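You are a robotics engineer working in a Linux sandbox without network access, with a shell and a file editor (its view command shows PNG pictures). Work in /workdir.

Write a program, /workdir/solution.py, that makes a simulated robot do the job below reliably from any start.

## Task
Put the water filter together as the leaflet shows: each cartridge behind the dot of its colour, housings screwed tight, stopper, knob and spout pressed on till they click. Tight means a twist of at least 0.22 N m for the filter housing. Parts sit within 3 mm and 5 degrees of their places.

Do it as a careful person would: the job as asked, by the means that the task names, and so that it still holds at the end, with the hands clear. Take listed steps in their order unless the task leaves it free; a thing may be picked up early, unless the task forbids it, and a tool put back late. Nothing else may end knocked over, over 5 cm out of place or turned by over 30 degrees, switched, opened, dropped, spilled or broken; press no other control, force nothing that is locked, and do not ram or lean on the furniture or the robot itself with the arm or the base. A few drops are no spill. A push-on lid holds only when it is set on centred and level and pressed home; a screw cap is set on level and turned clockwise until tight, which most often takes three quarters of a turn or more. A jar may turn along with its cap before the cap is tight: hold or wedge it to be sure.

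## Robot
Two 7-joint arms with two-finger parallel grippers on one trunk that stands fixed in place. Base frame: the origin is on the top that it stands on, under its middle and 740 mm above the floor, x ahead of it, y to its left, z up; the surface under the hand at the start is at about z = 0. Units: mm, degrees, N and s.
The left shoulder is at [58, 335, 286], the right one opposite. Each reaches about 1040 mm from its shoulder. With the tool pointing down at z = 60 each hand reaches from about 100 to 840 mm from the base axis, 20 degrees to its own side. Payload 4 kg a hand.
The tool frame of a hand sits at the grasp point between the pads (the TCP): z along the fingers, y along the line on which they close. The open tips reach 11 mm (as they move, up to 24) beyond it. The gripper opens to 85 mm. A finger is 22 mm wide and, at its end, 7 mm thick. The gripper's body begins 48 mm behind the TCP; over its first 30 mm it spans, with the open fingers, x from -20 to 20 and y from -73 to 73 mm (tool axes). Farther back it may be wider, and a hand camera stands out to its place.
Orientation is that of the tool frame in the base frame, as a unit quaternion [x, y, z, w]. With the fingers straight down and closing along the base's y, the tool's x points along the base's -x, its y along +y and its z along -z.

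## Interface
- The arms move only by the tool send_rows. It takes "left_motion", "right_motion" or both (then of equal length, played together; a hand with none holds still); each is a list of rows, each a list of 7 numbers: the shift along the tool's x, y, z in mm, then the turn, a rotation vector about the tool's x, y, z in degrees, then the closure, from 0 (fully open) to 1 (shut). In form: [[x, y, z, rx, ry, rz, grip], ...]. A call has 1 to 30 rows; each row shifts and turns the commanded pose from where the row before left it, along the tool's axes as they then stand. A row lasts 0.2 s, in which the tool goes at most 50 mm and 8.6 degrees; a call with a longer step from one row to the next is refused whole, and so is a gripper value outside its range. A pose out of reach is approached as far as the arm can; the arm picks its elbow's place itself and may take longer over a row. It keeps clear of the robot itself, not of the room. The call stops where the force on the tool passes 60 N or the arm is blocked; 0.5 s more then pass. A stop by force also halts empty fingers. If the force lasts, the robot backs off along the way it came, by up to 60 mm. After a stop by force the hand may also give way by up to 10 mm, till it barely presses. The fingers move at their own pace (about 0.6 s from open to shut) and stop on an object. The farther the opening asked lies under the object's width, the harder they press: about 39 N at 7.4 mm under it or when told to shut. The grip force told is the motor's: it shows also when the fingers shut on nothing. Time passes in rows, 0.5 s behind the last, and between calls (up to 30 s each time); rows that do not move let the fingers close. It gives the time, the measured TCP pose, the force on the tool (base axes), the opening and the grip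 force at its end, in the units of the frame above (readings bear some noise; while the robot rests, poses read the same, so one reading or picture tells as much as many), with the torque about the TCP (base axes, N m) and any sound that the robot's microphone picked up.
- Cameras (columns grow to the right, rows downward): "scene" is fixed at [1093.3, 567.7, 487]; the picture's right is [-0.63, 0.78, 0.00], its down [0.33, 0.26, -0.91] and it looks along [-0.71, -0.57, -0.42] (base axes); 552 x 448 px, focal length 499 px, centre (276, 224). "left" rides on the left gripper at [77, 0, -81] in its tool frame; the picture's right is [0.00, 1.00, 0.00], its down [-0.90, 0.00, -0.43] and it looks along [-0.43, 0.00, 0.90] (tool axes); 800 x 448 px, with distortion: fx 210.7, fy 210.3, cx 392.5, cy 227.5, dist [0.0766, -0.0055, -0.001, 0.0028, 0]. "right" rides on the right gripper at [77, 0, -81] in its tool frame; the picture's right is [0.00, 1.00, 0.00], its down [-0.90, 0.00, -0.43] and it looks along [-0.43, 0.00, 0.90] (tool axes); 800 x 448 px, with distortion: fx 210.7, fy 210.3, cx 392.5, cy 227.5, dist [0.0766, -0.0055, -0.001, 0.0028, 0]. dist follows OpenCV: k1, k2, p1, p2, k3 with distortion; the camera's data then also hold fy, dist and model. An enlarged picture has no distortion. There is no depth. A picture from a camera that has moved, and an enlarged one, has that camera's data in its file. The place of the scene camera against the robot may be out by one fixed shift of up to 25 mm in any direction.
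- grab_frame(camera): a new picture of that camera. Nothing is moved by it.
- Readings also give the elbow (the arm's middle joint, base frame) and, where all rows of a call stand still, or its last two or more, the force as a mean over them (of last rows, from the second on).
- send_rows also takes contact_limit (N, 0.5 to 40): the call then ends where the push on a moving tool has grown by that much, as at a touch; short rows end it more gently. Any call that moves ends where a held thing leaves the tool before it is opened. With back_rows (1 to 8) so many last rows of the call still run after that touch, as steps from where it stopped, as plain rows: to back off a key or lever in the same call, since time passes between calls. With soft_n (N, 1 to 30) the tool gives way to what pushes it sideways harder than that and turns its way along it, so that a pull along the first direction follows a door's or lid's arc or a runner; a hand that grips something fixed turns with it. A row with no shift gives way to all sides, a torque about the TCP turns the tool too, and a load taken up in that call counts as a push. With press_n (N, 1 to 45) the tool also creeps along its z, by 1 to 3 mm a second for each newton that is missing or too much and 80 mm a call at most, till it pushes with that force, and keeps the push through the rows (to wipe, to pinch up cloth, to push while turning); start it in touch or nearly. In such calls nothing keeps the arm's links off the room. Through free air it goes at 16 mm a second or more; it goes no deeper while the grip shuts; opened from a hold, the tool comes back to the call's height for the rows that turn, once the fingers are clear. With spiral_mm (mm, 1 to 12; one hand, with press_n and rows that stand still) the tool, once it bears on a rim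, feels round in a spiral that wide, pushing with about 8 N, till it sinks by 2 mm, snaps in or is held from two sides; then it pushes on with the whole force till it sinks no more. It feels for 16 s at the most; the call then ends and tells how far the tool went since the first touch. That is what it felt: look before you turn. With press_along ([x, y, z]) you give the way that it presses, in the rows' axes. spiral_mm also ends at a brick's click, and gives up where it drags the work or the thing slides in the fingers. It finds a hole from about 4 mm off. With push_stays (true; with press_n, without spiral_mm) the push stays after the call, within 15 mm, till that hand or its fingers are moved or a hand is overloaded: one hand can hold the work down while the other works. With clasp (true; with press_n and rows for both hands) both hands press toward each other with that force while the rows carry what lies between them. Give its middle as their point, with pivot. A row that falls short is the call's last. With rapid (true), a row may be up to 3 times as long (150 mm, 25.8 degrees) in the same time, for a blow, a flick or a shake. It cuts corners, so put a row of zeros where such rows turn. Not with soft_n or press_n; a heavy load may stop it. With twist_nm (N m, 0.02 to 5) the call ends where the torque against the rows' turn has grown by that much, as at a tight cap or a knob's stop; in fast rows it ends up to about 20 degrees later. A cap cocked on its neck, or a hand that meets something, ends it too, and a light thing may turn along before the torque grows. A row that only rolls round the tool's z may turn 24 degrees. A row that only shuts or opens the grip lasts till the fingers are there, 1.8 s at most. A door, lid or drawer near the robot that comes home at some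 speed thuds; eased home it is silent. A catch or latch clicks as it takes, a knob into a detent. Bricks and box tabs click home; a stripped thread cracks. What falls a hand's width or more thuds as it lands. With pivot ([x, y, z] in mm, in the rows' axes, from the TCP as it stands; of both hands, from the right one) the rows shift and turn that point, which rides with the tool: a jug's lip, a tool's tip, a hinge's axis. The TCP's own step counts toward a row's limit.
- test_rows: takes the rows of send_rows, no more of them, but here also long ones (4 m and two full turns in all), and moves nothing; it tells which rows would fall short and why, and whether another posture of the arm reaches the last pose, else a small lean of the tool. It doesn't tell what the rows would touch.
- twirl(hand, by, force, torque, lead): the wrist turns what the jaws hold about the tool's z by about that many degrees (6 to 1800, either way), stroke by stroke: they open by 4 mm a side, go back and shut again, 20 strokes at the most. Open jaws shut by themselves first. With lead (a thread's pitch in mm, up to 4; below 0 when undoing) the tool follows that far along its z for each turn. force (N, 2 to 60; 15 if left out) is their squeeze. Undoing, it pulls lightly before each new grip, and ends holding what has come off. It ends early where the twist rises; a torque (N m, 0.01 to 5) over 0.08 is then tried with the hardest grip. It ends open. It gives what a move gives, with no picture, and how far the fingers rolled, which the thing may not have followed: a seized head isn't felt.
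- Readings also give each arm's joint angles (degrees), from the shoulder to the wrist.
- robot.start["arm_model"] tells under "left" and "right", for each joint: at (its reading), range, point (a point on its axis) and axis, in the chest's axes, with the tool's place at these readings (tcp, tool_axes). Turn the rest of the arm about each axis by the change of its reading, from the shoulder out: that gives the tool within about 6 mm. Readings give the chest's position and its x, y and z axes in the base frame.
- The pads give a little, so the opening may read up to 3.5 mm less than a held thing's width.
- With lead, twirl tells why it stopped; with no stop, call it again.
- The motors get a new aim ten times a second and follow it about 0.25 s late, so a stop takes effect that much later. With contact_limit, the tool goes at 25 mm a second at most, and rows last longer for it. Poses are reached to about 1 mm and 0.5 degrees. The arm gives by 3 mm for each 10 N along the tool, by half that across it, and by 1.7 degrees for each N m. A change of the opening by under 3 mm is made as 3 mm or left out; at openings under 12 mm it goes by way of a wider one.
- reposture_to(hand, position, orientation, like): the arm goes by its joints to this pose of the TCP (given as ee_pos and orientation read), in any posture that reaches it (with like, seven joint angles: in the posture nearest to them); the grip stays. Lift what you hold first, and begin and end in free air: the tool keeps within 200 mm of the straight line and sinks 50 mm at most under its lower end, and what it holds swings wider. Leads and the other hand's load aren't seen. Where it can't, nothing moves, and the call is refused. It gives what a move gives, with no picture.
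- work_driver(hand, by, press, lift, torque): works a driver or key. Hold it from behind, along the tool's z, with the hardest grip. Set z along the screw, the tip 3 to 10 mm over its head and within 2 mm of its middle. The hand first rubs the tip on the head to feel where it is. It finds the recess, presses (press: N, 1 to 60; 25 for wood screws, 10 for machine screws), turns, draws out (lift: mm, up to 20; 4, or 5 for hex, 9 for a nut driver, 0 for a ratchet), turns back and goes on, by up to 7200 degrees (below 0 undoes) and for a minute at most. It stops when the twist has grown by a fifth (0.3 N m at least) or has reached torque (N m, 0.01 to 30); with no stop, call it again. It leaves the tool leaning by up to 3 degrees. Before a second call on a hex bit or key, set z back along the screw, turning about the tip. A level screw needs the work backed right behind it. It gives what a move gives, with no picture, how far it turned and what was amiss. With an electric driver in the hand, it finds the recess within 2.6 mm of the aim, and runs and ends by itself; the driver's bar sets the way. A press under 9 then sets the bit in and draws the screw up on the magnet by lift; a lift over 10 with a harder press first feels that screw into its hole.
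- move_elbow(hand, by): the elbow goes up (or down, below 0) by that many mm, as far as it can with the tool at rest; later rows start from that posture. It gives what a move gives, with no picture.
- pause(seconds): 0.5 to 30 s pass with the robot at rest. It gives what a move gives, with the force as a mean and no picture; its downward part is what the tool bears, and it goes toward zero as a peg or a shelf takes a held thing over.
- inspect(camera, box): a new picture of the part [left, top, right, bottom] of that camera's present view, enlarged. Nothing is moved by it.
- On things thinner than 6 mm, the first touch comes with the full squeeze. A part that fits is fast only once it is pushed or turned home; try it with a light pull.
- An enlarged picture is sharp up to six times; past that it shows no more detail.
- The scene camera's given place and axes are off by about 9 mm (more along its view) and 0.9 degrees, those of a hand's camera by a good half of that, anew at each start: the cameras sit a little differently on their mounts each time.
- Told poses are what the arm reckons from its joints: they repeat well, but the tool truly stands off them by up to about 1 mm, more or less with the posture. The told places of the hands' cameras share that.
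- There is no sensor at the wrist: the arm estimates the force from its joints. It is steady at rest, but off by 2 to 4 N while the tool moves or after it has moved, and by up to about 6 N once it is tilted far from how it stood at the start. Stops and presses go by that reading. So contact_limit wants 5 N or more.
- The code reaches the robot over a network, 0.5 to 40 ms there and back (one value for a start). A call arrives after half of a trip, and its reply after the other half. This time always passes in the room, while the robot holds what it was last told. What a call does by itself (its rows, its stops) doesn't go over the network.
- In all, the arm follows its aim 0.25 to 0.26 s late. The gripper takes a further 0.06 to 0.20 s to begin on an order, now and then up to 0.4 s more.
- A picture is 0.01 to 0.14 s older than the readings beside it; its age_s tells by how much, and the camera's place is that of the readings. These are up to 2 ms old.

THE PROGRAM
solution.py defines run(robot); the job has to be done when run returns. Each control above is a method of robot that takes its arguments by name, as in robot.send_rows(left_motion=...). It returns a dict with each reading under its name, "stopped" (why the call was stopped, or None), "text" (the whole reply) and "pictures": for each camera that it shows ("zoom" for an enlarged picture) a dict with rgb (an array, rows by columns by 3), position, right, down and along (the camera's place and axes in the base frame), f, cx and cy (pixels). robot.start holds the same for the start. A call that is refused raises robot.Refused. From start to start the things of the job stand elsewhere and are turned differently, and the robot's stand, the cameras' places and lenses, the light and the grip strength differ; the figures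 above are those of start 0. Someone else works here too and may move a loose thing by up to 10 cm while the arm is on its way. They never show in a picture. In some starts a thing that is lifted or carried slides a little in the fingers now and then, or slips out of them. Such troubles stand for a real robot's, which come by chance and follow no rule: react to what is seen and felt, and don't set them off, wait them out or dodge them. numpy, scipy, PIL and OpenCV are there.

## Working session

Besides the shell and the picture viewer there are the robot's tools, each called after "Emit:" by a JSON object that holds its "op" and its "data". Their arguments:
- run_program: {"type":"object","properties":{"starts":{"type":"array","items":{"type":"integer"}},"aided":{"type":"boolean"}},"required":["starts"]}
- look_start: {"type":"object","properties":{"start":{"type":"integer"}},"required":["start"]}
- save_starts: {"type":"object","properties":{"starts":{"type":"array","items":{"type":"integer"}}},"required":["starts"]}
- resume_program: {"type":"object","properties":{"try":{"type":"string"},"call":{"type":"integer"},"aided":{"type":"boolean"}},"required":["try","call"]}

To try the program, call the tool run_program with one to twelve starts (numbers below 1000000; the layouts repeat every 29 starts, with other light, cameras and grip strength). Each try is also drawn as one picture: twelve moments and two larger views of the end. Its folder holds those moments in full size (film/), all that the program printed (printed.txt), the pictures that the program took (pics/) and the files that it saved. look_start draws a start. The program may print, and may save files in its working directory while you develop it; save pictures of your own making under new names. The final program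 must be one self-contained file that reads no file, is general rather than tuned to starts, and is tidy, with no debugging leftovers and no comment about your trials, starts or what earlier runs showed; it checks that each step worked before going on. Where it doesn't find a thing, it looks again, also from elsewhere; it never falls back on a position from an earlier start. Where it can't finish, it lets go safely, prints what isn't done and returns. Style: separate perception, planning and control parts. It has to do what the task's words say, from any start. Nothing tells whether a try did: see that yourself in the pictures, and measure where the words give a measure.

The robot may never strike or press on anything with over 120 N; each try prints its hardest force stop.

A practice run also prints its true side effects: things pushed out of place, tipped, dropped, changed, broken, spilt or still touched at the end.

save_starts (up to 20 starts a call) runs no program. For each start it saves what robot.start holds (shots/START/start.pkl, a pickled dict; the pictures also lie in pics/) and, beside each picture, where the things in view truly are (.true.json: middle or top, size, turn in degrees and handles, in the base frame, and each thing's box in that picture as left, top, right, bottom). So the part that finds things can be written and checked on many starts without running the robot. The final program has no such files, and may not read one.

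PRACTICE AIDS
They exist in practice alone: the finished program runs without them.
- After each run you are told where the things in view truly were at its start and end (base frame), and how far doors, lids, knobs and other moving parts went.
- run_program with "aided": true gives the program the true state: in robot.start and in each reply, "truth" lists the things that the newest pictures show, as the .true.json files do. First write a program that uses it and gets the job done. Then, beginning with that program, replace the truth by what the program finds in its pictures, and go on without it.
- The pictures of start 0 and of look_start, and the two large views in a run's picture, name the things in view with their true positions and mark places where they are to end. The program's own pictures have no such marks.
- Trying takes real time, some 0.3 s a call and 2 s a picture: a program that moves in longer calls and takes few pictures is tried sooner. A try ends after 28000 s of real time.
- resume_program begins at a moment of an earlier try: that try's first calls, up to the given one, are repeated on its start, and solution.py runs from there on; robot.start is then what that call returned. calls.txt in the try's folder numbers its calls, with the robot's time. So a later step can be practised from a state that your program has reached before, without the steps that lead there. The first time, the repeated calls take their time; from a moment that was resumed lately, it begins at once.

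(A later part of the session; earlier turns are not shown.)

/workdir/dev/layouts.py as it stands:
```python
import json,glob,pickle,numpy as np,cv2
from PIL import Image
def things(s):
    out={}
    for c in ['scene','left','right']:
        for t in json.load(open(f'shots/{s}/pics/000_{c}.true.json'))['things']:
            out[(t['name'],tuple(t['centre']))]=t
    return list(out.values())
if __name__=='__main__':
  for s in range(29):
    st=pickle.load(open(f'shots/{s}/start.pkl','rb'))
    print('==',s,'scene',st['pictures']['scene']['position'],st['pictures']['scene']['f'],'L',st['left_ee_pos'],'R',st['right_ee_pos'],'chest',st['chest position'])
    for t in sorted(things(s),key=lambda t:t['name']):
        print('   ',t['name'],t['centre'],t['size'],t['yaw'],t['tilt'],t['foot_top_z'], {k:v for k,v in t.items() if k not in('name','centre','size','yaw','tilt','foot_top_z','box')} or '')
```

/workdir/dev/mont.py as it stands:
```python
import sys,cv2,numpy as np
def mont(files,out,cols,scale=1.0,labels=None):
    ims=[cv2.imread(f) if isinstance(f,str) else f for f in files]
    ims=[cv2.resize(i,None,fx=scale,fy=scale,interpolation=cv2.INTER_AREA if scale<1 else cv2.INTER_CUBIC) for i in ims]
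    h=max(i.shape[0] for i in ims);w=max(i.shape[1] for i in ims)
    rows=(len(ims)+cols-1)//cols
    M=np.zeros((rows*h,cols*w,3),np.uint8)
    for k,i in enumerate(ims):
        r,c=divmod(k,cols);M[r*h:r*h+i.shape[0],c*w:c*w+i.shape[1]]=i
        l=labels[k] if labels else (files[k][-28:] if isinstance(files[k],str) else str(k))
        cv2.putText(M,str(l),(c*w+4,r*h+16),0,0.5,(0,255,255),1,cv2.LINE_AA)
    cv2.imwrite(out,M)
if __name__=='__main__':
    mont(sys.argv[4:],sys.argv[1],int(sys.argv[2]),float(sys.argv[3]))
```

View /workdir/dev/m.png

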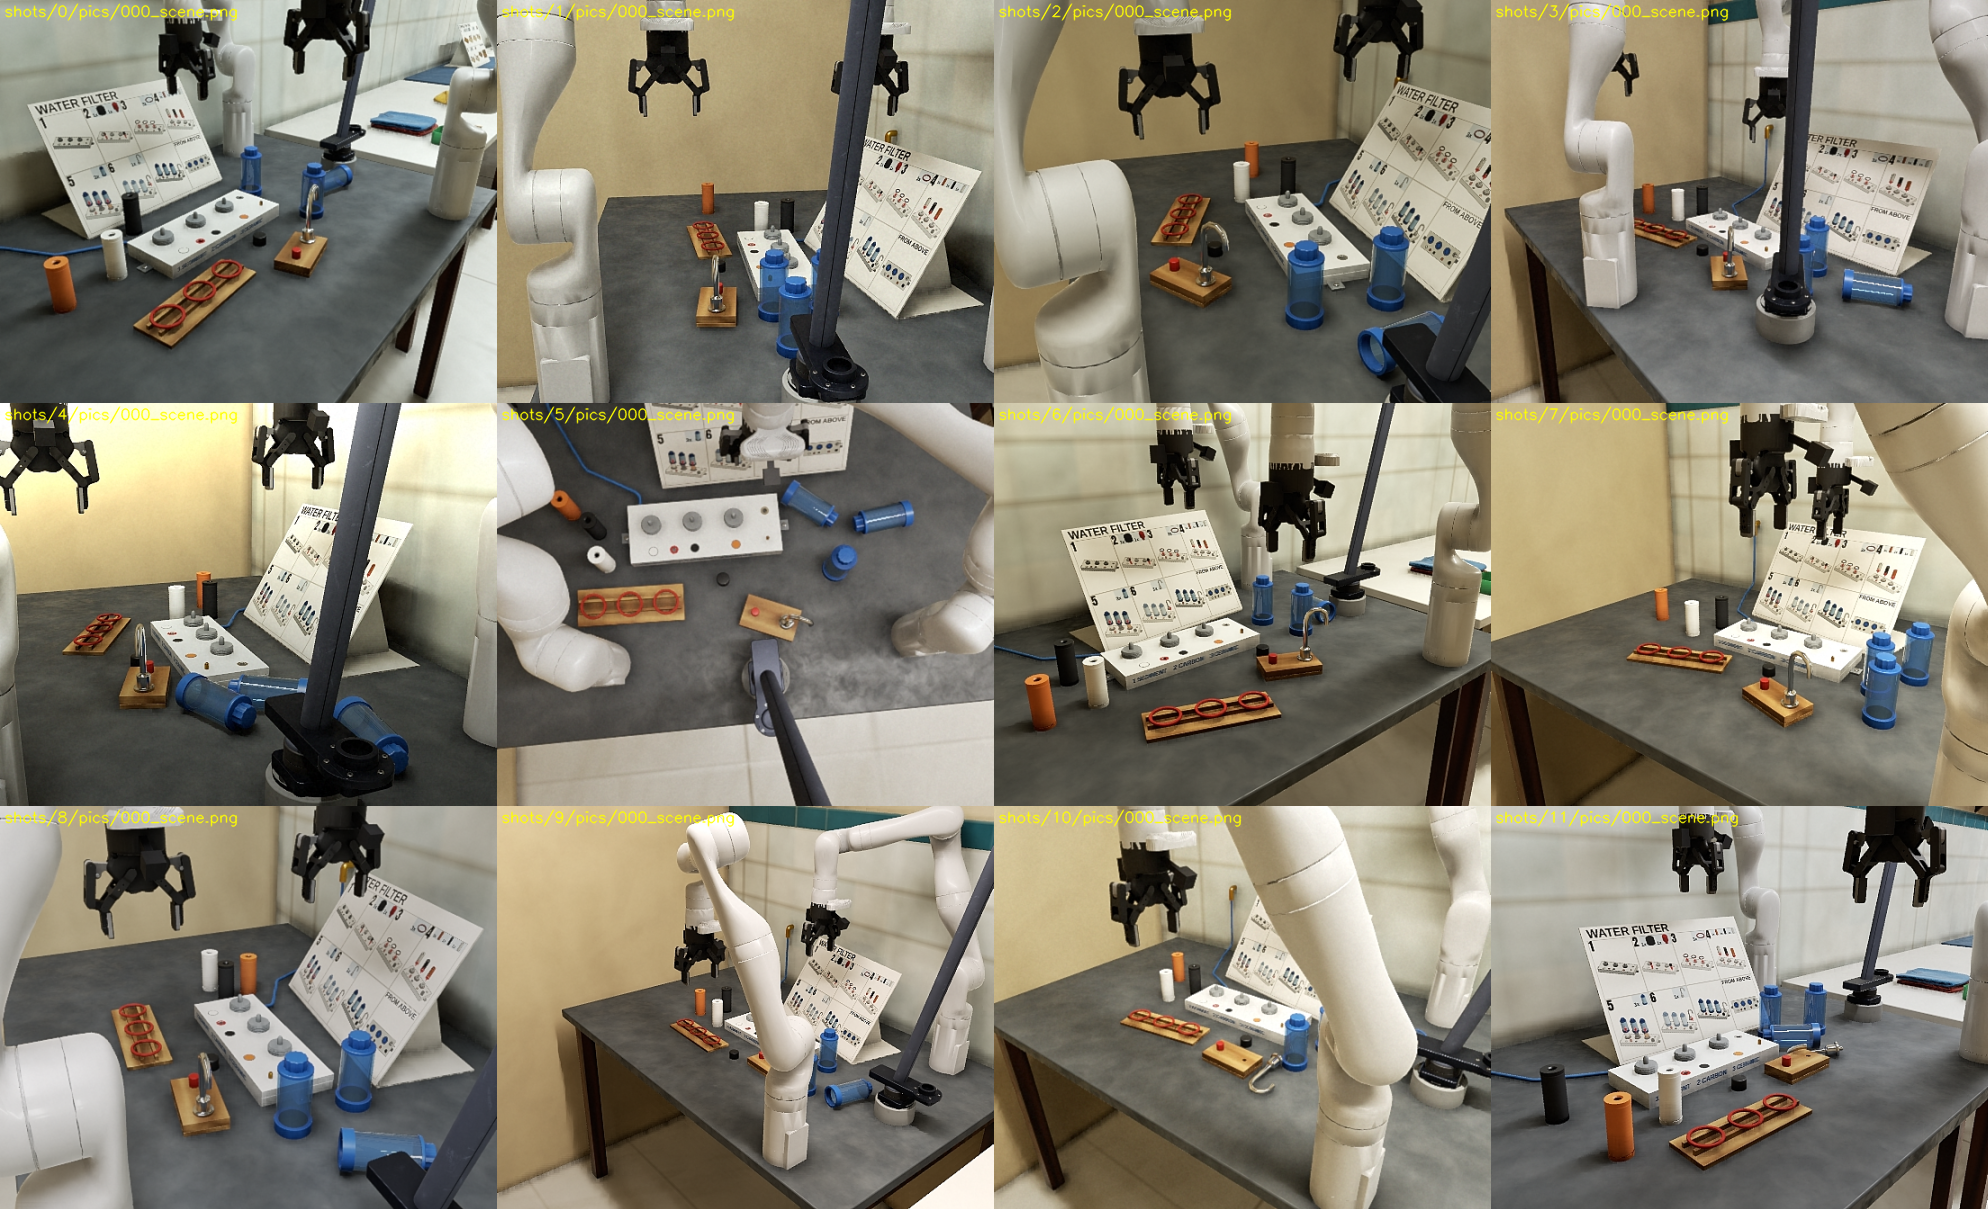

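View /workdir/dev/m2.png

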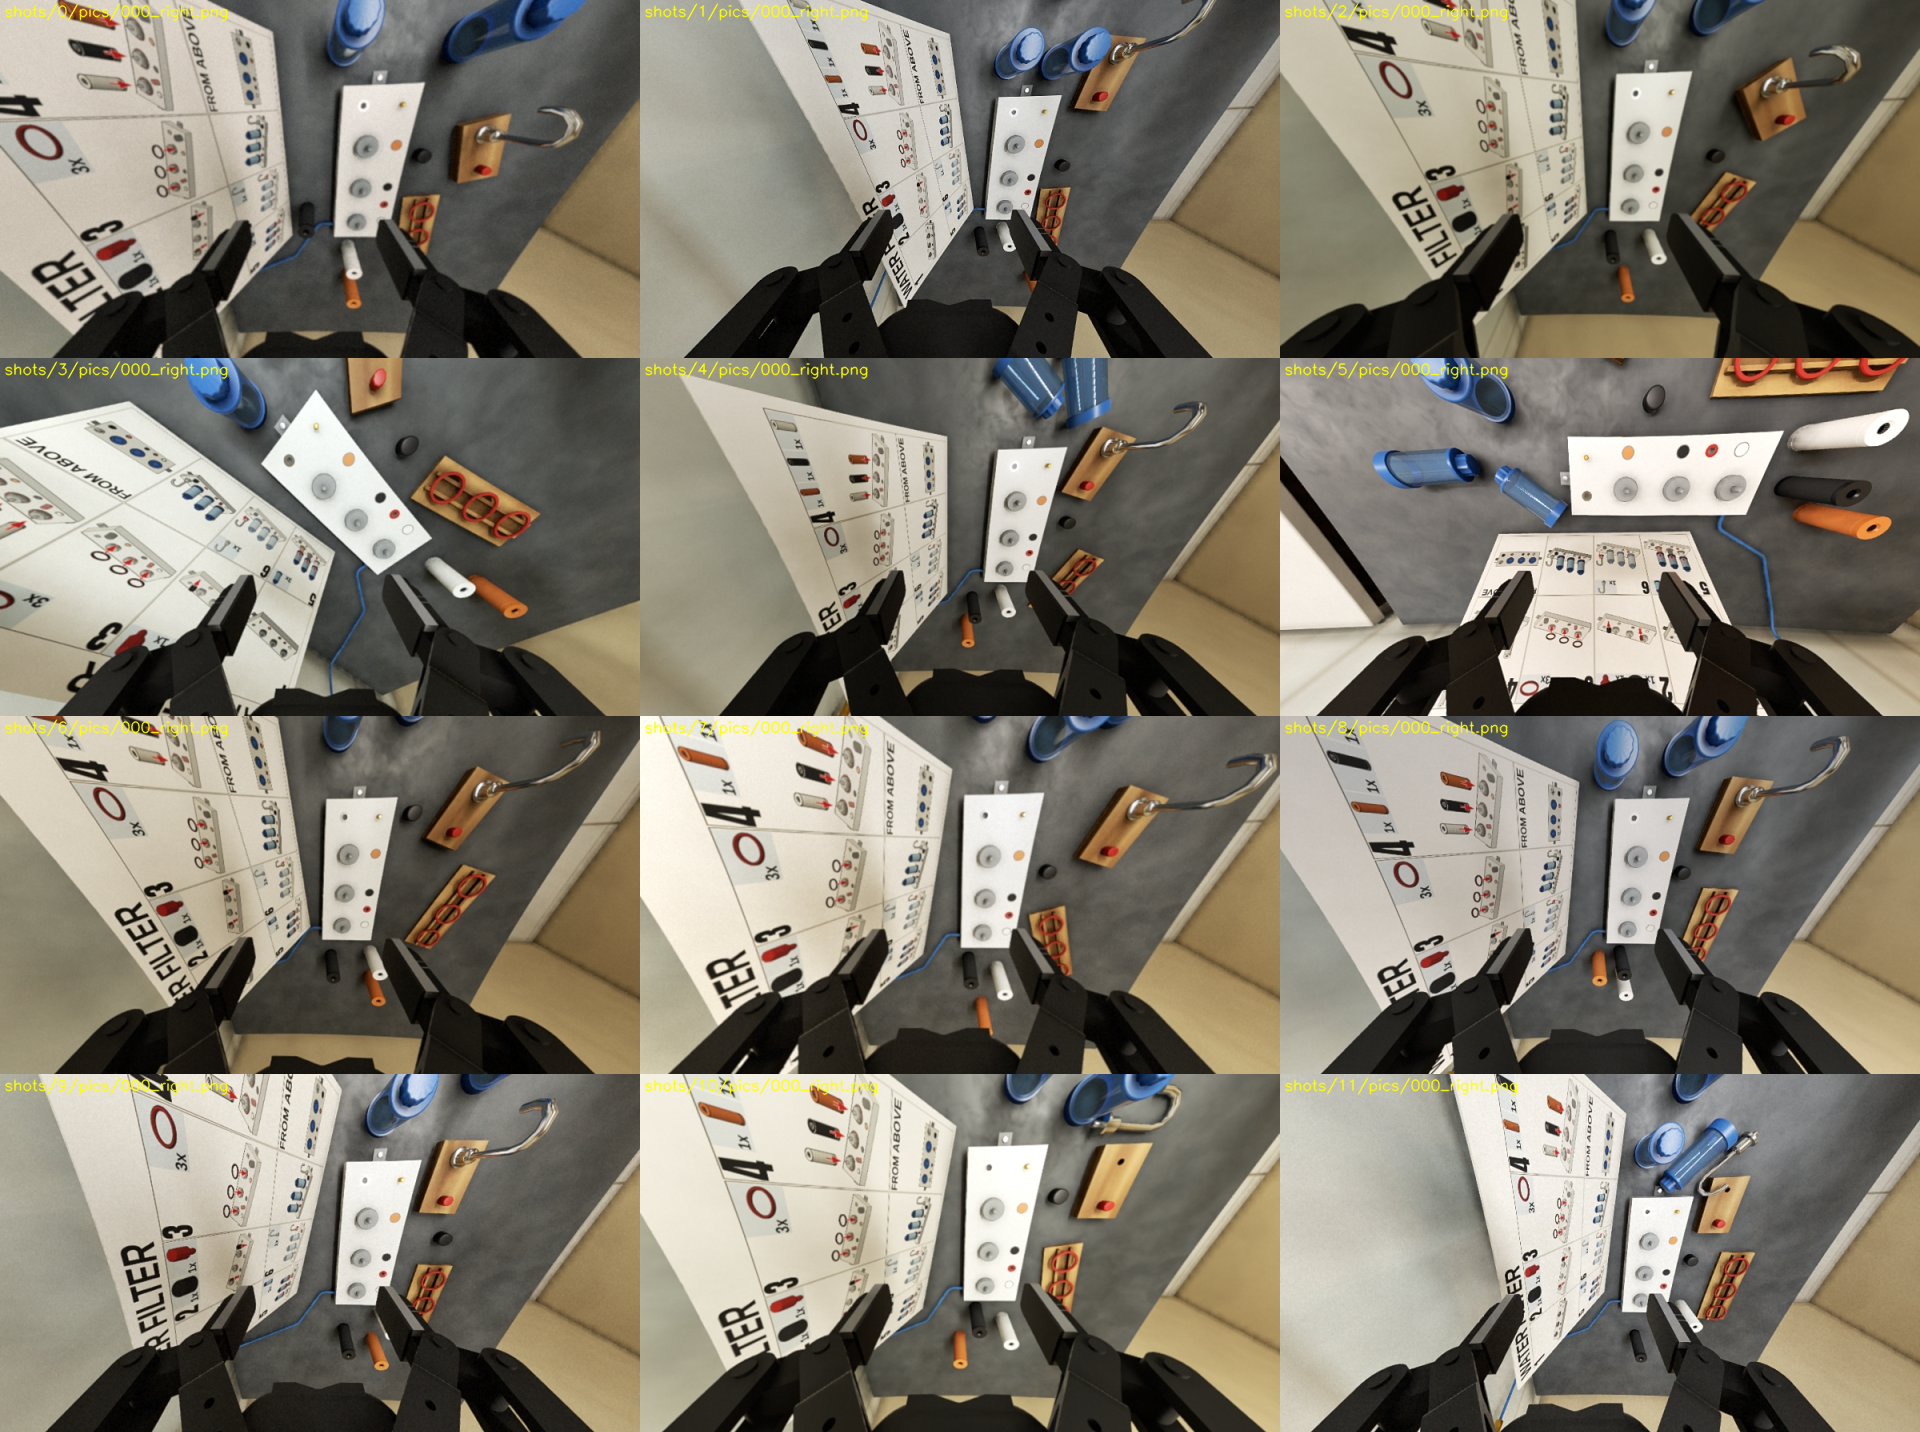

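```bash
cd /workdir; cat > dev/plot.py <<'E'
import sys;sys.path.insert(0,'dev')
from layouts import things
import numpy as np,cv2,pickle
from mont import mont
ims=[]
S=0.36
def P(x,y): return (int((720-y)*S),int((1050-x)*S))
col={'black cartridge':(0,0,0),'white cartridge':(255,255,255),'orange cartridge':(0,128,255),'filter housing':(255,80,0),'filter leaflet':(200,200,200),'filter spout':(0,255,255),'drain stopper':(0,0,255),'tap knob':(0,0,0),'ribbed board':(40,90,140),'small block':(40,90,140),'sealing ring':(0,0,200)}
for s in range(29):
    im=np.full((int(1200*S),int(1350*S),3),110,np.uint8)
    for r in (200,400,600,800,1000): cv2.circle(im,P(0,0),int(r*S),(125,125,125),1)
    for y in (330,-330): cv2.circle(im,P(60,y),int(60*S),(230,230,230),-1)
    for t in things(s):
        x,y,z=t['centre'];a,b,c=t['size'];yaw=np.radians(t['yaw'])
        if t['name']=='filter housing' and t['tilt']>45: a=c
        elif t['name'] not in('filter leaflet','ribbed board','small block','filter spout'):
            cv2.circle(im,P(x,y),int(a/2*S),col[t['name']],2 if t['name']=='sealing ring' else -1);continue
        u=np.array([np.cos(yaw),np.sin(yaw)]);v=np.array([-u[1],u[0]])
        pts=[P(*(np.array([x,y])+i*a/2*u+j*b/2*v)) for i,j in((1,1),(1,-1),(-1,-1),(-1,1))]
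        cv2.polylines(im,[np.array(pts)],True,col[t['name']],2)
    ims.append(im)
mont(ims[:15],'dev/m.png',4,1,[str(i) for i in range(15)])
mont(ims[15:],'dev/m2.png',4,1,[str(i) for i in range(15,29)])
E
mkdir -p dev/o; sed -i "s#dev/m.png#dev/o/l1.png#; s#dev/m2.png#dev/o/l2.png#" dev/plot.py; python3 dev/plot.py
```

```text
(no output)
```

View /workdir/dev/o/l1.png

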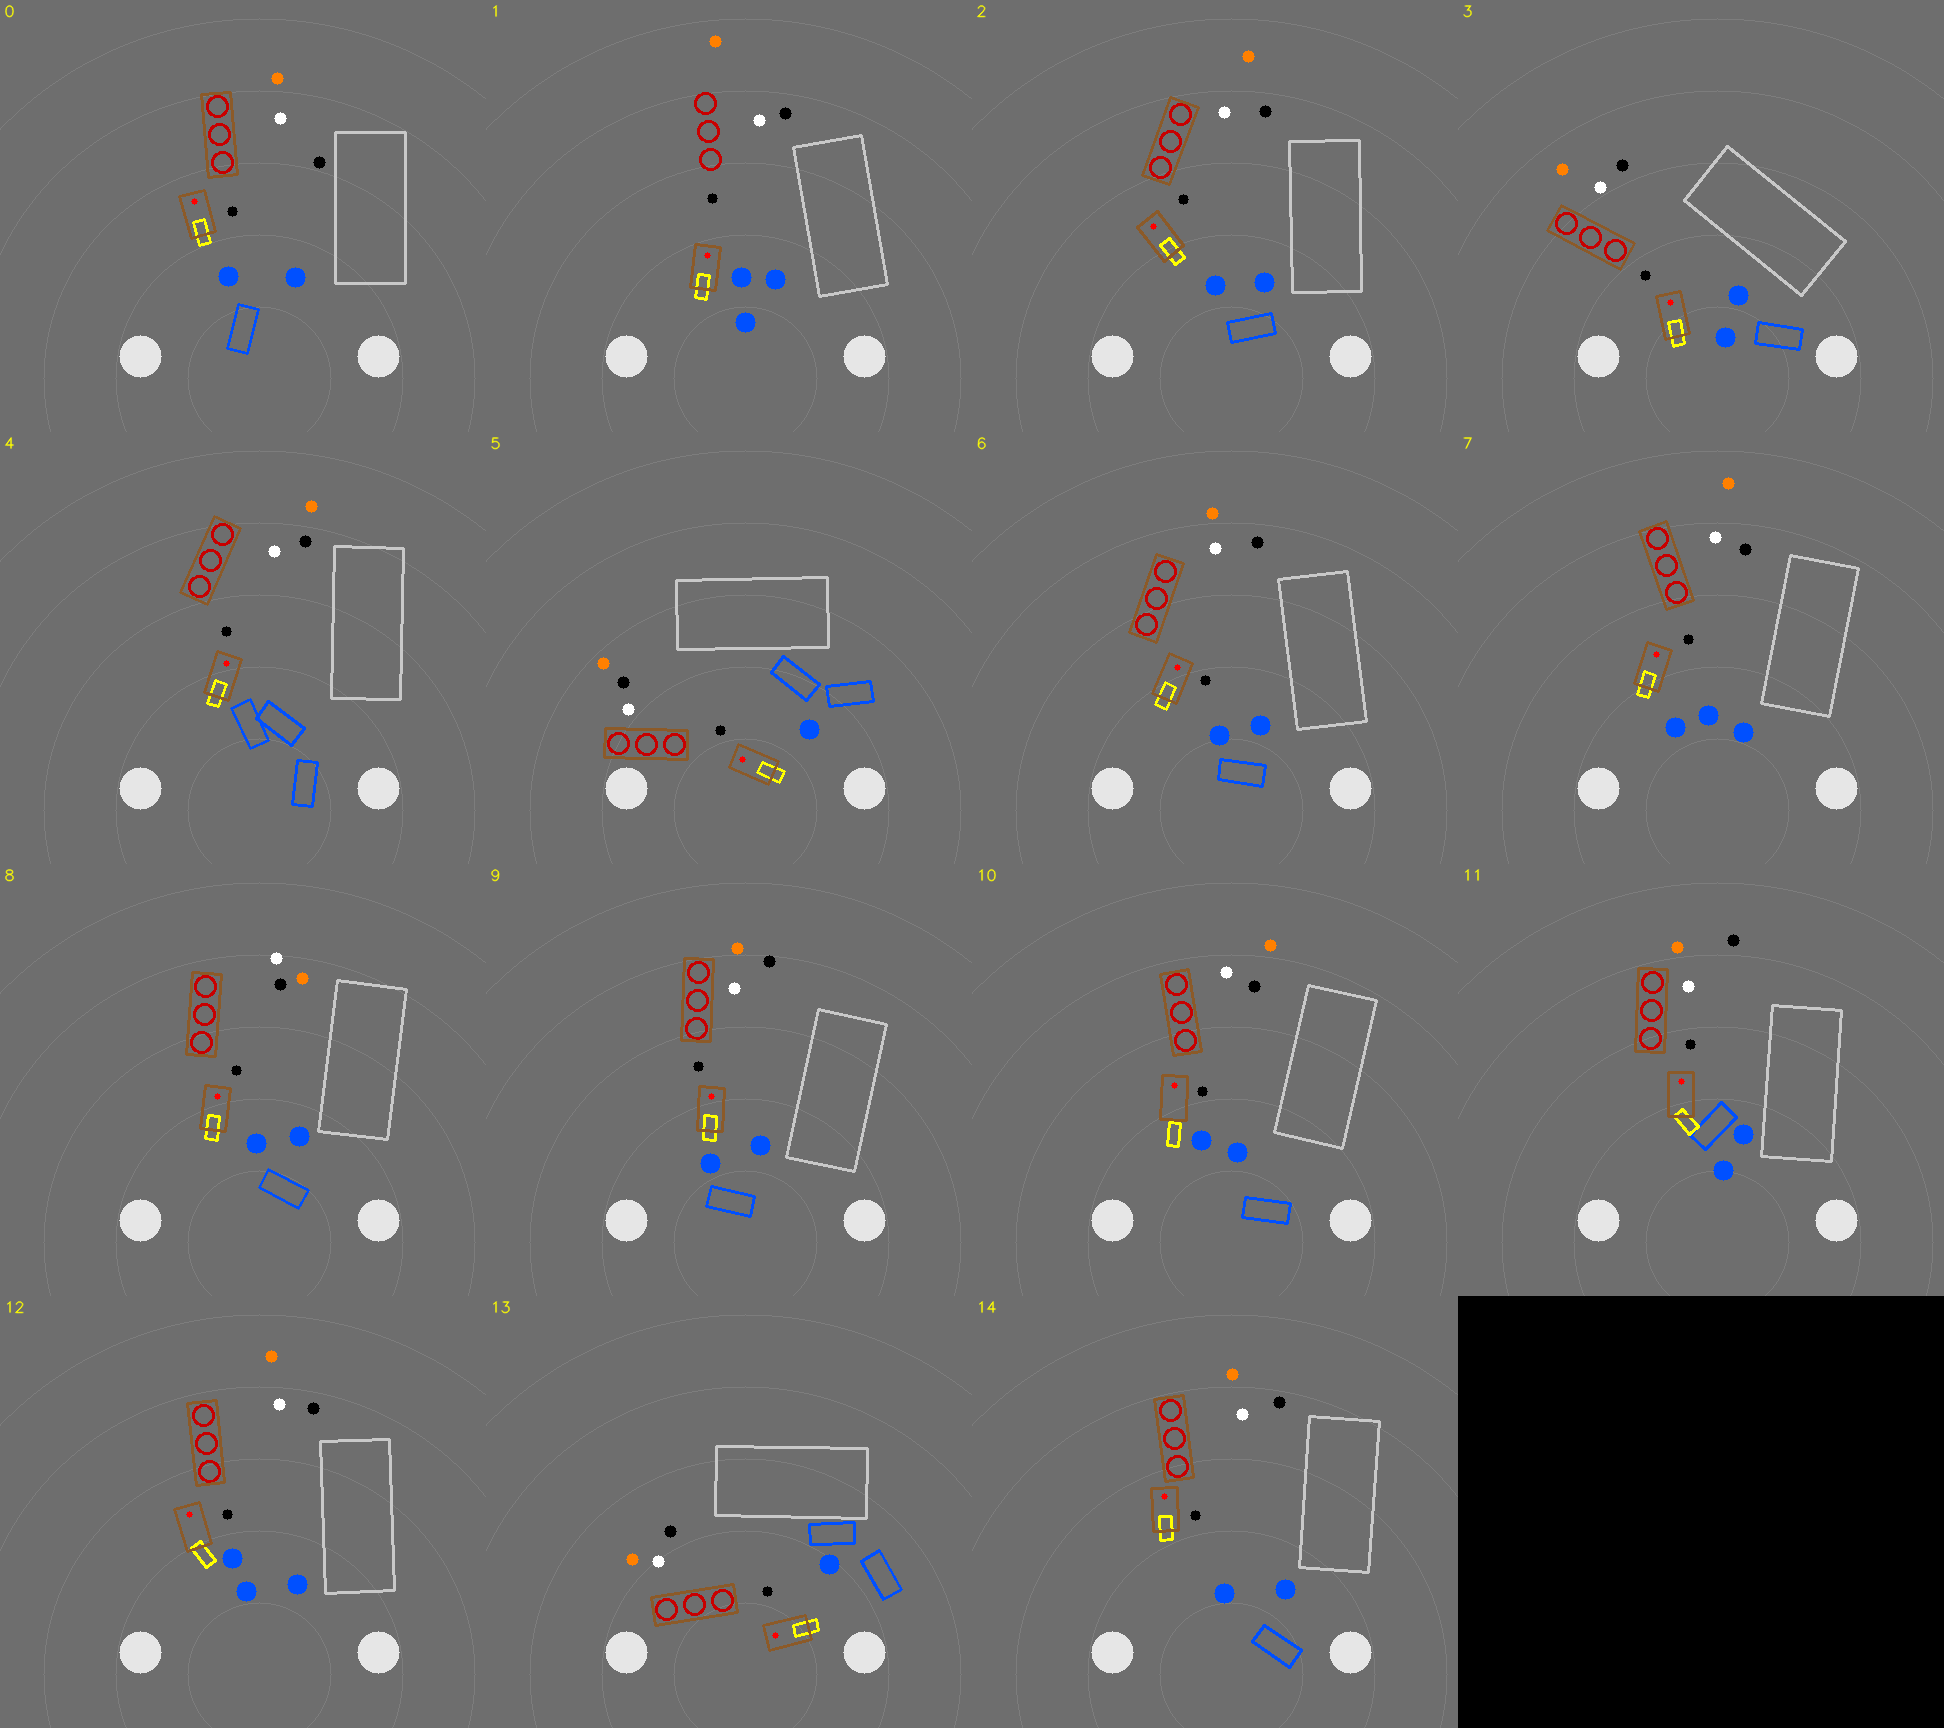

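View /workdir/dev/o/l2.png

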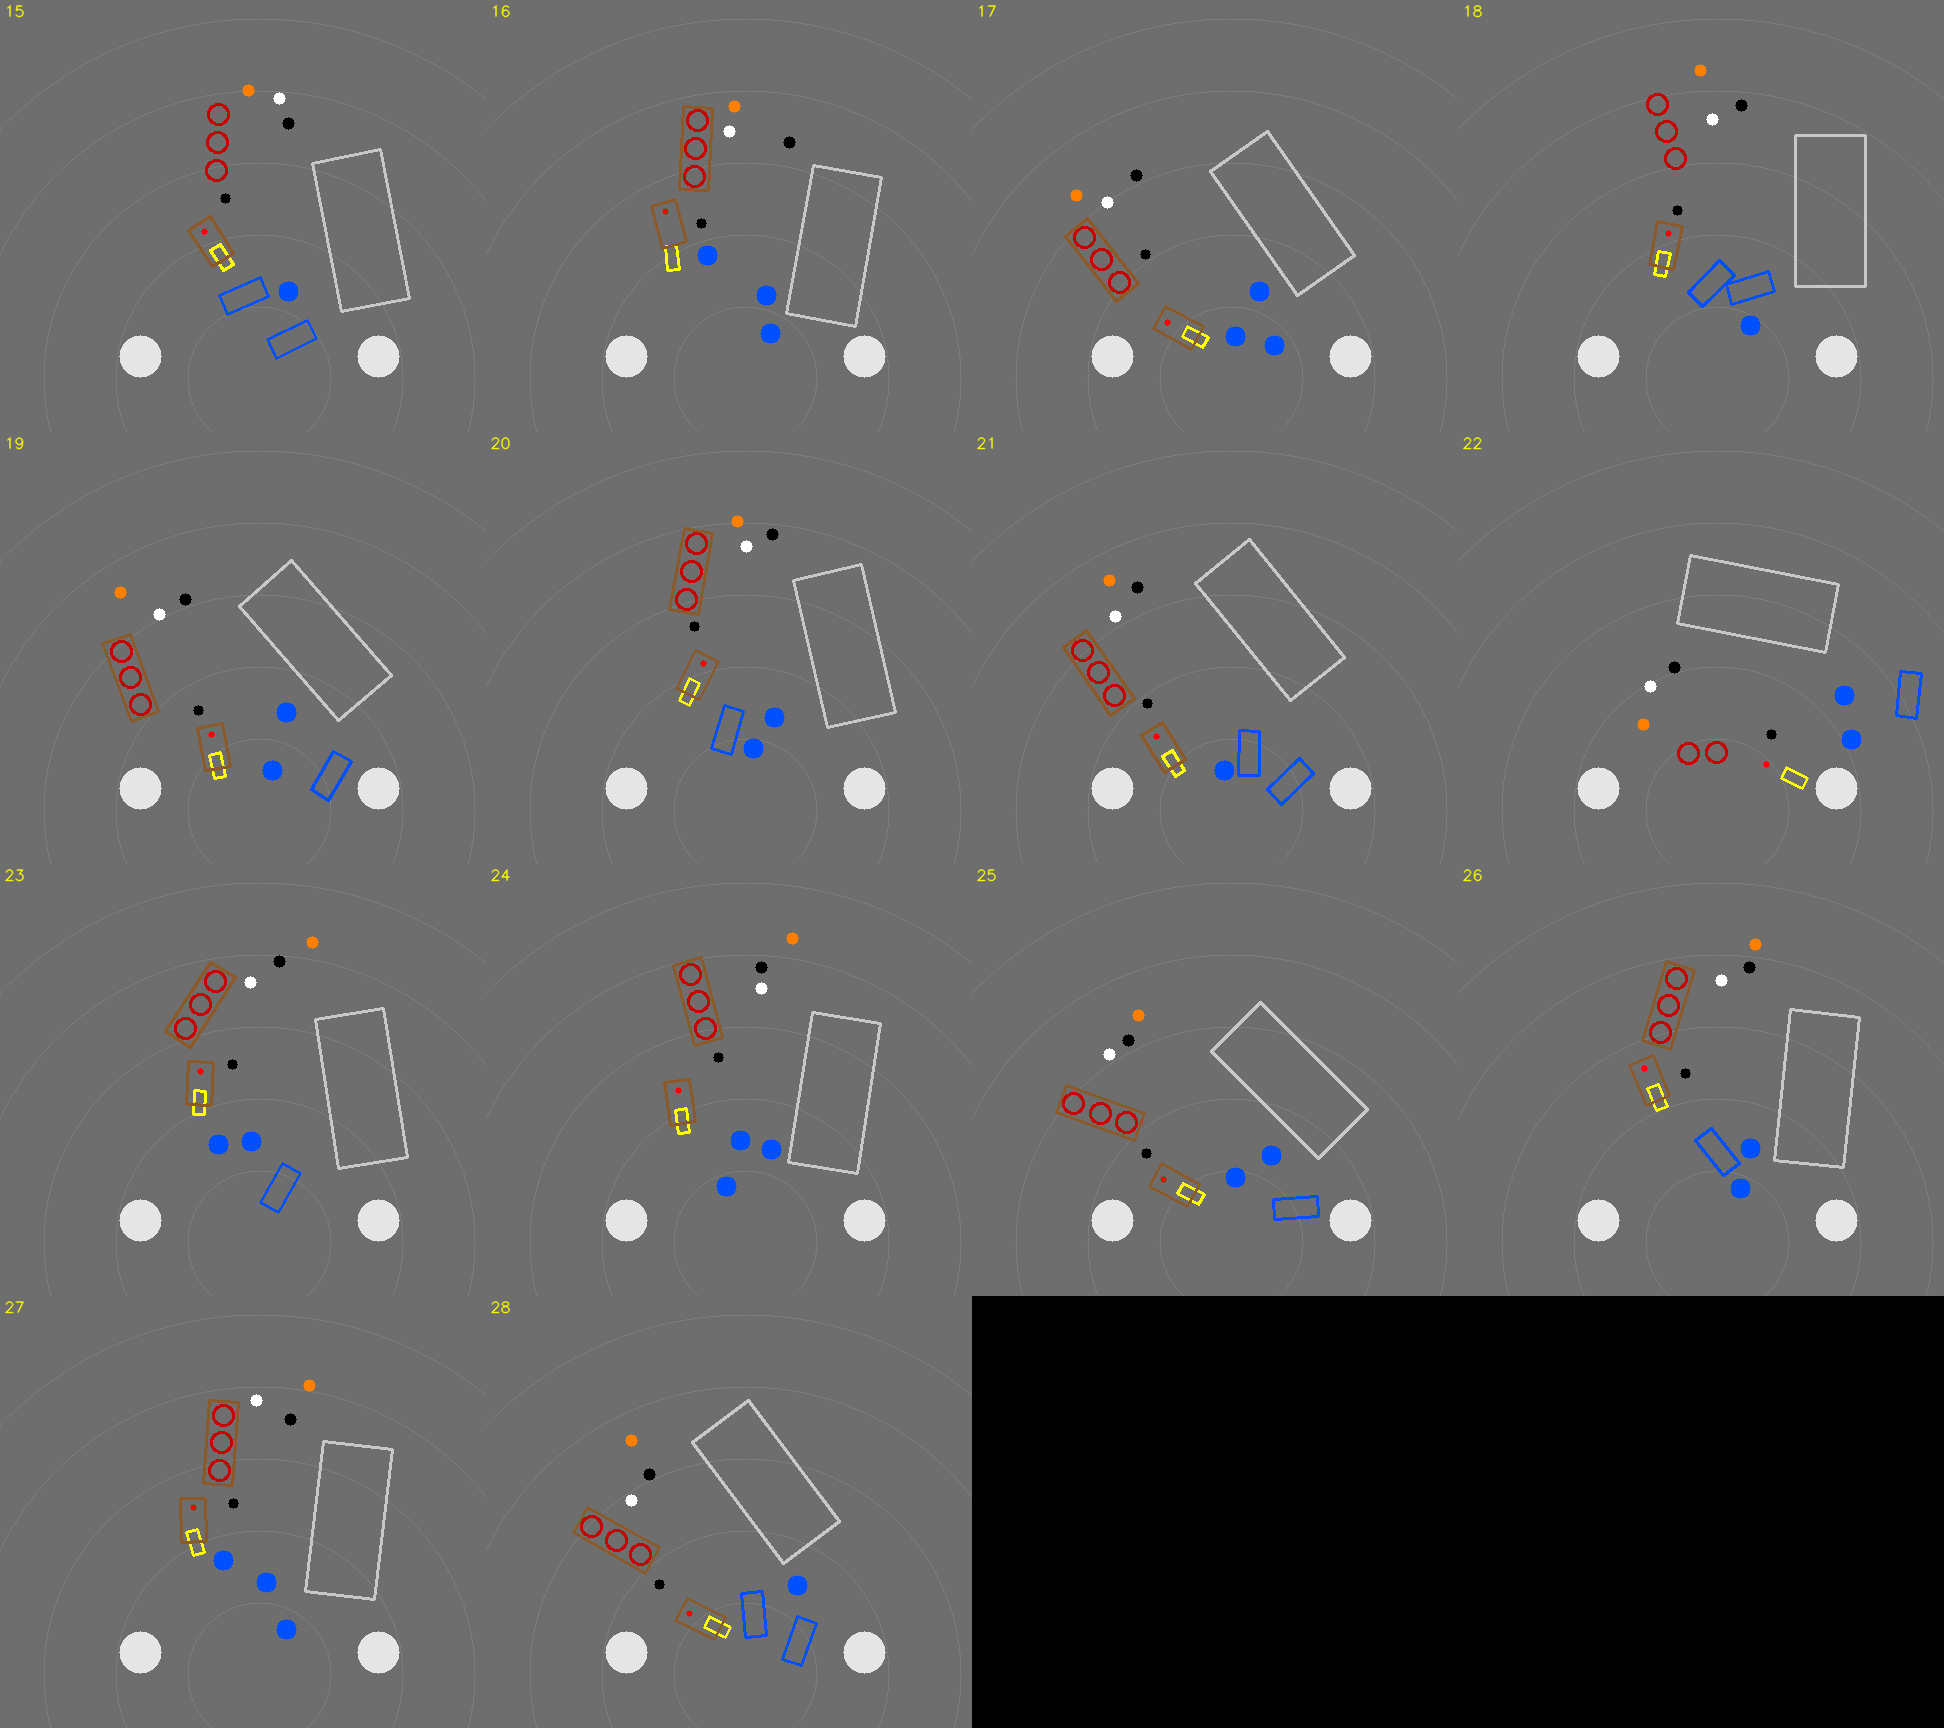

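```bash
cd /workdir; awk '/==/{s=$2} !/==/{print s, $0}' dev/layouts.txt | grep -E "spout" ; awk '/==/{s=$2} !/==/{print s, $0}' dev/layouts.txt | grep -vE "spout|housing" | grep -v " 0 \[" ; awk '/==/{s=$2} !/==/{print s, $0}' dev/layouts.txt | grep -E "housing" | grep -v " 0 \["
```

```text
0     filter spout [404.0, 158.0, 73.0] [66.0, 32.0, 124.0] -165.0 0 [11.0, 135.0] 
1     filter spout [254.0, 118.0, 73.0] [66.0, 32.0, 124.0] 173.0 0 [11.0, 135.0] 
2     filter spout [352.0, 163.0, 73.0] [66.0, 32.0, 124.0] -142.0 0 [11.0, 135.0] 
3     filter spout [124.0, 112.0, 73.0] [66.0, 32.0, 124.0] -168.0 0 [11.0, 135.0] 
4     filter spout [323.0, 117.0, 73.0] [66.0, 32.0, 124.0] 162.0 0 [11.0, 135.0] 
5     filter spout [105.0, -72.0, 73.0] [66.0, 32.0, 124.0] -113.0 0 [11.0, 135.0] 
6     filter spout [317.0, 182.0, 73.0] [66.0, 32.0, 124.0] 157.0 0 [11.0, 135.0] 
7     filter spout [348.0, 196.0, 73.0] [66.0, 32.0, 124.0] 162.0 0 [11.0, 135.0] 
8     filter spout [318.0, 129.0, 73.0] [66.0, 32.0, 124.0] 173.0 0 [11.0, 135.0] 
9     filter spout [317.0, 98.0, 73.0] [66.0, 32.0, 124.0] 177.0 0 [11.0, 135.0] 
10     filter spout [299.0, 159.0, 11.0] [66.0, 32.0, 124.0] 175.0 96 [-12.0, 33.0] 
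11     filter spout [334.0, 86.0, 21.0] [66.0, 32.0, 124.0] 42.0 98 [-21.0, 63.0] 
12     filter spout [332.0, 155.0, 19.0] [66.0, 32.0, 124.0] 39.0 98 [-21.0, 60.0] 
13     filter spout [128.0, -169.0, 73.0] [66.0, 32.0, 124.0] -76.0 0 [11.0, 135.0] 
14     filter spout [405.0, 181.0, 73.0] [66.0, 32.0, 124.0] -178.0 0 [11.0, 135.0] 
15     filter spout [335.0, 104.0, 73.0] [66.0, 32.0, 124.0] -147.0 0 [11.0, 135.0] 
16     filter spout [333.0, 202.0, 11.0] [66.0, 32.0, 124.0] -174.0 96 [-12.0, 33.0] 
17     filter spout [114.0, 100.0, 73.0] [66.0, 32.0, 124.0] -118.0 0 [11.0, 135.0] 
18     filter spout [317.0, 153.0, 73.0] [66.0, 32.0, 124.0] 169.0 0 [11.0, 135.0] 
19     filter spout [123.0, 116.0, 73.0] [66.0, 32.0, 124.0] -169.0 0 [11.0, 135.0] 
20     filter spout [328.0, 155.0, 73.0] [66.0, 32.0, 124.0] 154.0 0 [11.0, 135.0] 
21     filter spout [130.0, 160.0, 73.0] [66.0, 32.0, 124.0] -148.0 0 [11.0, 135.0] 
22     filter spout [88.0, -214.0, 73.0] [66.0, 32.0, 124.0] -116.0 0 [11.0, 135.0] 
23     filter spout [387.0, 166.0, 73.0] [66.0, 32.0, 124.0] 178.0 0 [11.0, 135.0] 
24     filter spout [336.0, 174.0, 73.0] [66.0, 32.0, 124.0] -172.0 0 [11.0, 135.0] 
25     filter spout [133.0, 112.0, 73.0] [66.0, 32.0, 124.0] -118.0 0 [11.0, 135.0] 
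26     filter spout [401.0, 166.0, 73.0] [66.0, 32.0, 124.0] -157.0 0 [11.0, 135.0] 
27     filter spout [365.0, 177.0, 19.0] [66.0, 32.0, 124.0] 17.0 98 [-21.0, 58.0] 
28     filter spout [130.0, 77.0, 73.0] [66.0, 32.0, 124.0] -116.0 0 [11.0, 135.0] 
0     filter housing [136.0, 45.0, 27.0] [57.0, 57.0, 124.0] -14.0 91 [-2.0, 57.0] 
2     filter housing [139.0, -56.0, 27.0] [57.0, 57.0, 124.0] -78.0 91 [-2.0, 57.0] 
3     filter housing [116.0, -172.0, 27.0] [57.0, 57.0, 124.0] -98.0 91 [-2.0, 57.0] 
4     filter housing [238.0, 25.0, 27.0] [57.0, 57.0, 124.0] -155.0 91 [-2.0, 57.0] 
4     filter housing [240.0, -58.0, 27.0] [57.0, 57.0, 124.0] 53.0 91 [-2.0, 57.0] 
4     filter housing [73.0, -127.0, 27.0] [57.0, 57.0, 124.0] 174.0 91 [-2.0, 57.0] 
5     filter housing [365.0, -139.0, 27.0] [57.0, 57.0, 124.0] -128.0 91 [-2.0, 57.0] 
5     filter housing [322.0, -291.0, 27.0] [57.0, 57.0, 124.0] 97.0 91 [-2.0, 57.0] 
6     filter housing [103.0, -29.0, 27.0] [57.0, 57.0, 124.0] -98.0 91 [-2.0, 57.0] 
8     filter housing [147.0, -68.0, 27.0] [57.0, 57.0, 124.0] -118.0 91 [-2.0, 57.0] 
9     filter housing [113.0, 40.0, 27.0] [57.0, 57.0, 124.0] -103.0 91 [-2.0, 57.0] 
10     filter housing [87.0, -98.0, 27.0] [57.0, 57.0, 124.0] -98.0 91 [-2.0, 57.0] 
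11     filter housing [322.0, 10.0, 27.0] [57.0, 57.0, 124.0] -44.0 91 [-2.0, 57.0] 
13     filter housing [389.0, -242.0, 27.0] [57.0, 57.0, 124.0] 92.0 91 [-2.0, 57.0] 
13     filter housing [274.0, -379.0, 27.0] [57.0, 57.0, 124.0] 30.0 91 [-2.0, 57.0] 
14     filter housing [77.0, -127.0, 27.0] [57.0, 57.0, 124.0] 55.0 91 [-2.0, 57.0] 
15     filter housing [228.0, 42.0, 27.0] [57.0, 57.0, 124.0] 114.0 91 [-2.0, 57.0] 
15     filter housing [108.0, -91.0, 27.0] [57.0, 57.0, 124.0] -64.0 91 [-2.0, 57.0] 
18     filter housing [262.0, 16.0, 27.0] [57.0, 57.0, 124.0] 135.0 91 [-2.0, 57.0] 
18     filter housing [250.0, -92.0, 27.0] [57.0, 57.0, 124.0] -74.0 91 [-2.0, 57.0] 
19     filter housing [95.0, -200.0, 27.0] [57.0, 57.0, 124.0] -30.0 91 [-2.0, 57.0] 
20     filter housing [223.0, 48.0, 27.0] [57.0, 57.0, 124.0] 164.0 91 [-2.0, 57.0] 
21     filter housing [157.0, -50.0, 28.0] [57.0, 57.0, 124.0] 179.0 91 [-7.0, 62.0] 
21     filter housing [80.0, -165.0, 27.0] [57.0, 57.0, 124.0] -46.0 91 [-2.0, 57.0] 
22     filter housing [320.0, -532.0, 27.0] [57.0, 57.0, 124.0] 174.0 91 [-2.0, 57.0] 
23     filter housing [150.0, -59.0, 27.0] [57.0, 57.0, 124.0] -29.0 91 [-2.0, 57.0] 
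25     filter housing [95.0, -180.0, 27.0] [57.0, 57.0, 124.0] -86.0 91 [-2.0, 57.0] 
26     filter housing [250.0, -1.0, 27.0] [57.0, 57.0, 124.0] -142.0 91 [-14.0, 68.0] 
28     filter housing [165.0, -24.0, 27.0] [57.0, 57.0, 124.0] -175.0 91 [-2.0, 57.0] 
28     filter housing [91.0, -151.0, 27.0] [57.0, 57.0, 124.0] -19.0 91 [-2.0, 57.0] 
```

```bash
cd /workdir; cat > dev/exlib.py <<'E'
import numpy as np, cv2, pickle, time
from scipy.spatial.transform import Rotation as Rot
def down(yaw):
    return Rot.from_euler('z',yaw,degrees=True).as_matrix()@np.diag([-1.,1,-1])
class X:
    def __init__(s,robot):
        s.r=robot; s.last=robot.start; s.g={h:(0. if robot.start[h+'_gripper_width']>84 else 1-robot.start[h+'_gripper_width']/85) for h in('left','right')}; s.n=0
    def pose(s,h): return np.array(s.last[h+'_ee_pos'],float),Rot.from_quat(s.last[h+'_orientation']).as_matrix()
    def rows(s,h,p,R,step=40,ang=8):
        p0,R0=s.pose(h); p=np.array(p,float)
        rv=Rot.from_matrix(R0.T@R).as_rotvec(degrees=True)
        n=int(max(1,np.ceil(np.linalg.norm(p-p0)/step),np.ceil(np.linalg.norm(rv)/ang)))
        out=[];Rc=R0
        for i in range(n):
            out.append(list(Rc.T@(p-p0)/n)+list(rv/n)+[s.g[h]]); Rc=Rc@Rot.from_rotvec(rv/n,degrees=True).as_matrix()
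        return [[float(v) for v in r] for r in out]
    def send(s,h,rows,v=True,**k):
        s.last=s.r.send_rows(**{h+'_motion':rows},**k)
        if v: s.show(h)
        return s.last
    def show(s,h):
        l=s.last
        print('t',l['time'],h,l[h+'_ee_pos'],'F',l[h+'_contact_force'],'M',l[h+'_moment'],'w',l[h+'_gripper_width'],l[h+'_gripper_force'],'stop',l['stopped'],{k:v for k,v in l.items() if k not in('pictures','text','truth','time','stopped') and not k.startswith(('left_','right_','chest'))})
    def go(s,h,p,R=None,step=40,**k):
        if R is None:R=s.pose(h)[1]
        rows=s.rows(h,p,R,step)
        for i in range(0,len(rows),30):
            s.send(h,rows[i:i+30],**k)
            if s.last['stopped']:break
        return s.last
    def grip(s,h,w):
        s.g[h]=float(np.clip(1-w/85,0,1)); return s.send(h,[[0,0,0,0,0,0,s.g[h]]])
    def save(s,name,r,c):
        p=r['pictures'][c]; cv2.imwrite(name+'.png',p['rgb'][...,::-1]); pickle.dump((p,{k:v for k,v in r.items() if k!='pictures'}),open(name+'.pkl','wb'))
    def shot(s,name,c):
        s.save(name,s.r.grab_frame(camera=c),c)
    def zoom(s,name,c,box):
        r=s.r.inspect(camera=c,box=[int(b) for b in box]); s.save(name,r,'zoom'); return r
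E
cat dev/exlib.py - > solution.py <<'E'
def run(robot):
    x=X(robot)
    t=time.time()
    r=x.zoom('z0','scene',[70,110,290,285]); print(r['text'],r.keys(),{k:(v if k!='rgb' else v.shape) for k,v in r['pictures']['zoom'].items()},time.time()-t)
    x.zoom('z1','scene',[70,110,180,200])
    x.zoom('z2','scene',[160,110,270,200])
    x.zoom('z3','scene',[90,190,200,280])
    x.zoom('z4','scene',[175,175,285,265])
    x.zoom('z5','scene',[110,220,310,330])
    t=time.time()
    r=x.go('left',[480,100,300],down(0)); print(r['text'],r.keys(),r['pictures'].keys(),time.time()-t)
    t=time.time()
    r=x.go('left',[480,100,280],down(0)); print(time.time()-t)
    t=time.time()
    r=x.zoom('z6','left',[200,0,600,300]); print({k:(v if k!='rgb' else v.shape) for k,v in r['pictures']['zoom'].items()},time.time()-t)
    print(r.get('truth'))
    print(robot.test_rows(left_motion=[[-600,0,200,0,0,0,0]]))
    print([a for a in dir(robot) if not a.startswith('_')])
E
```

```text
(no output)
```

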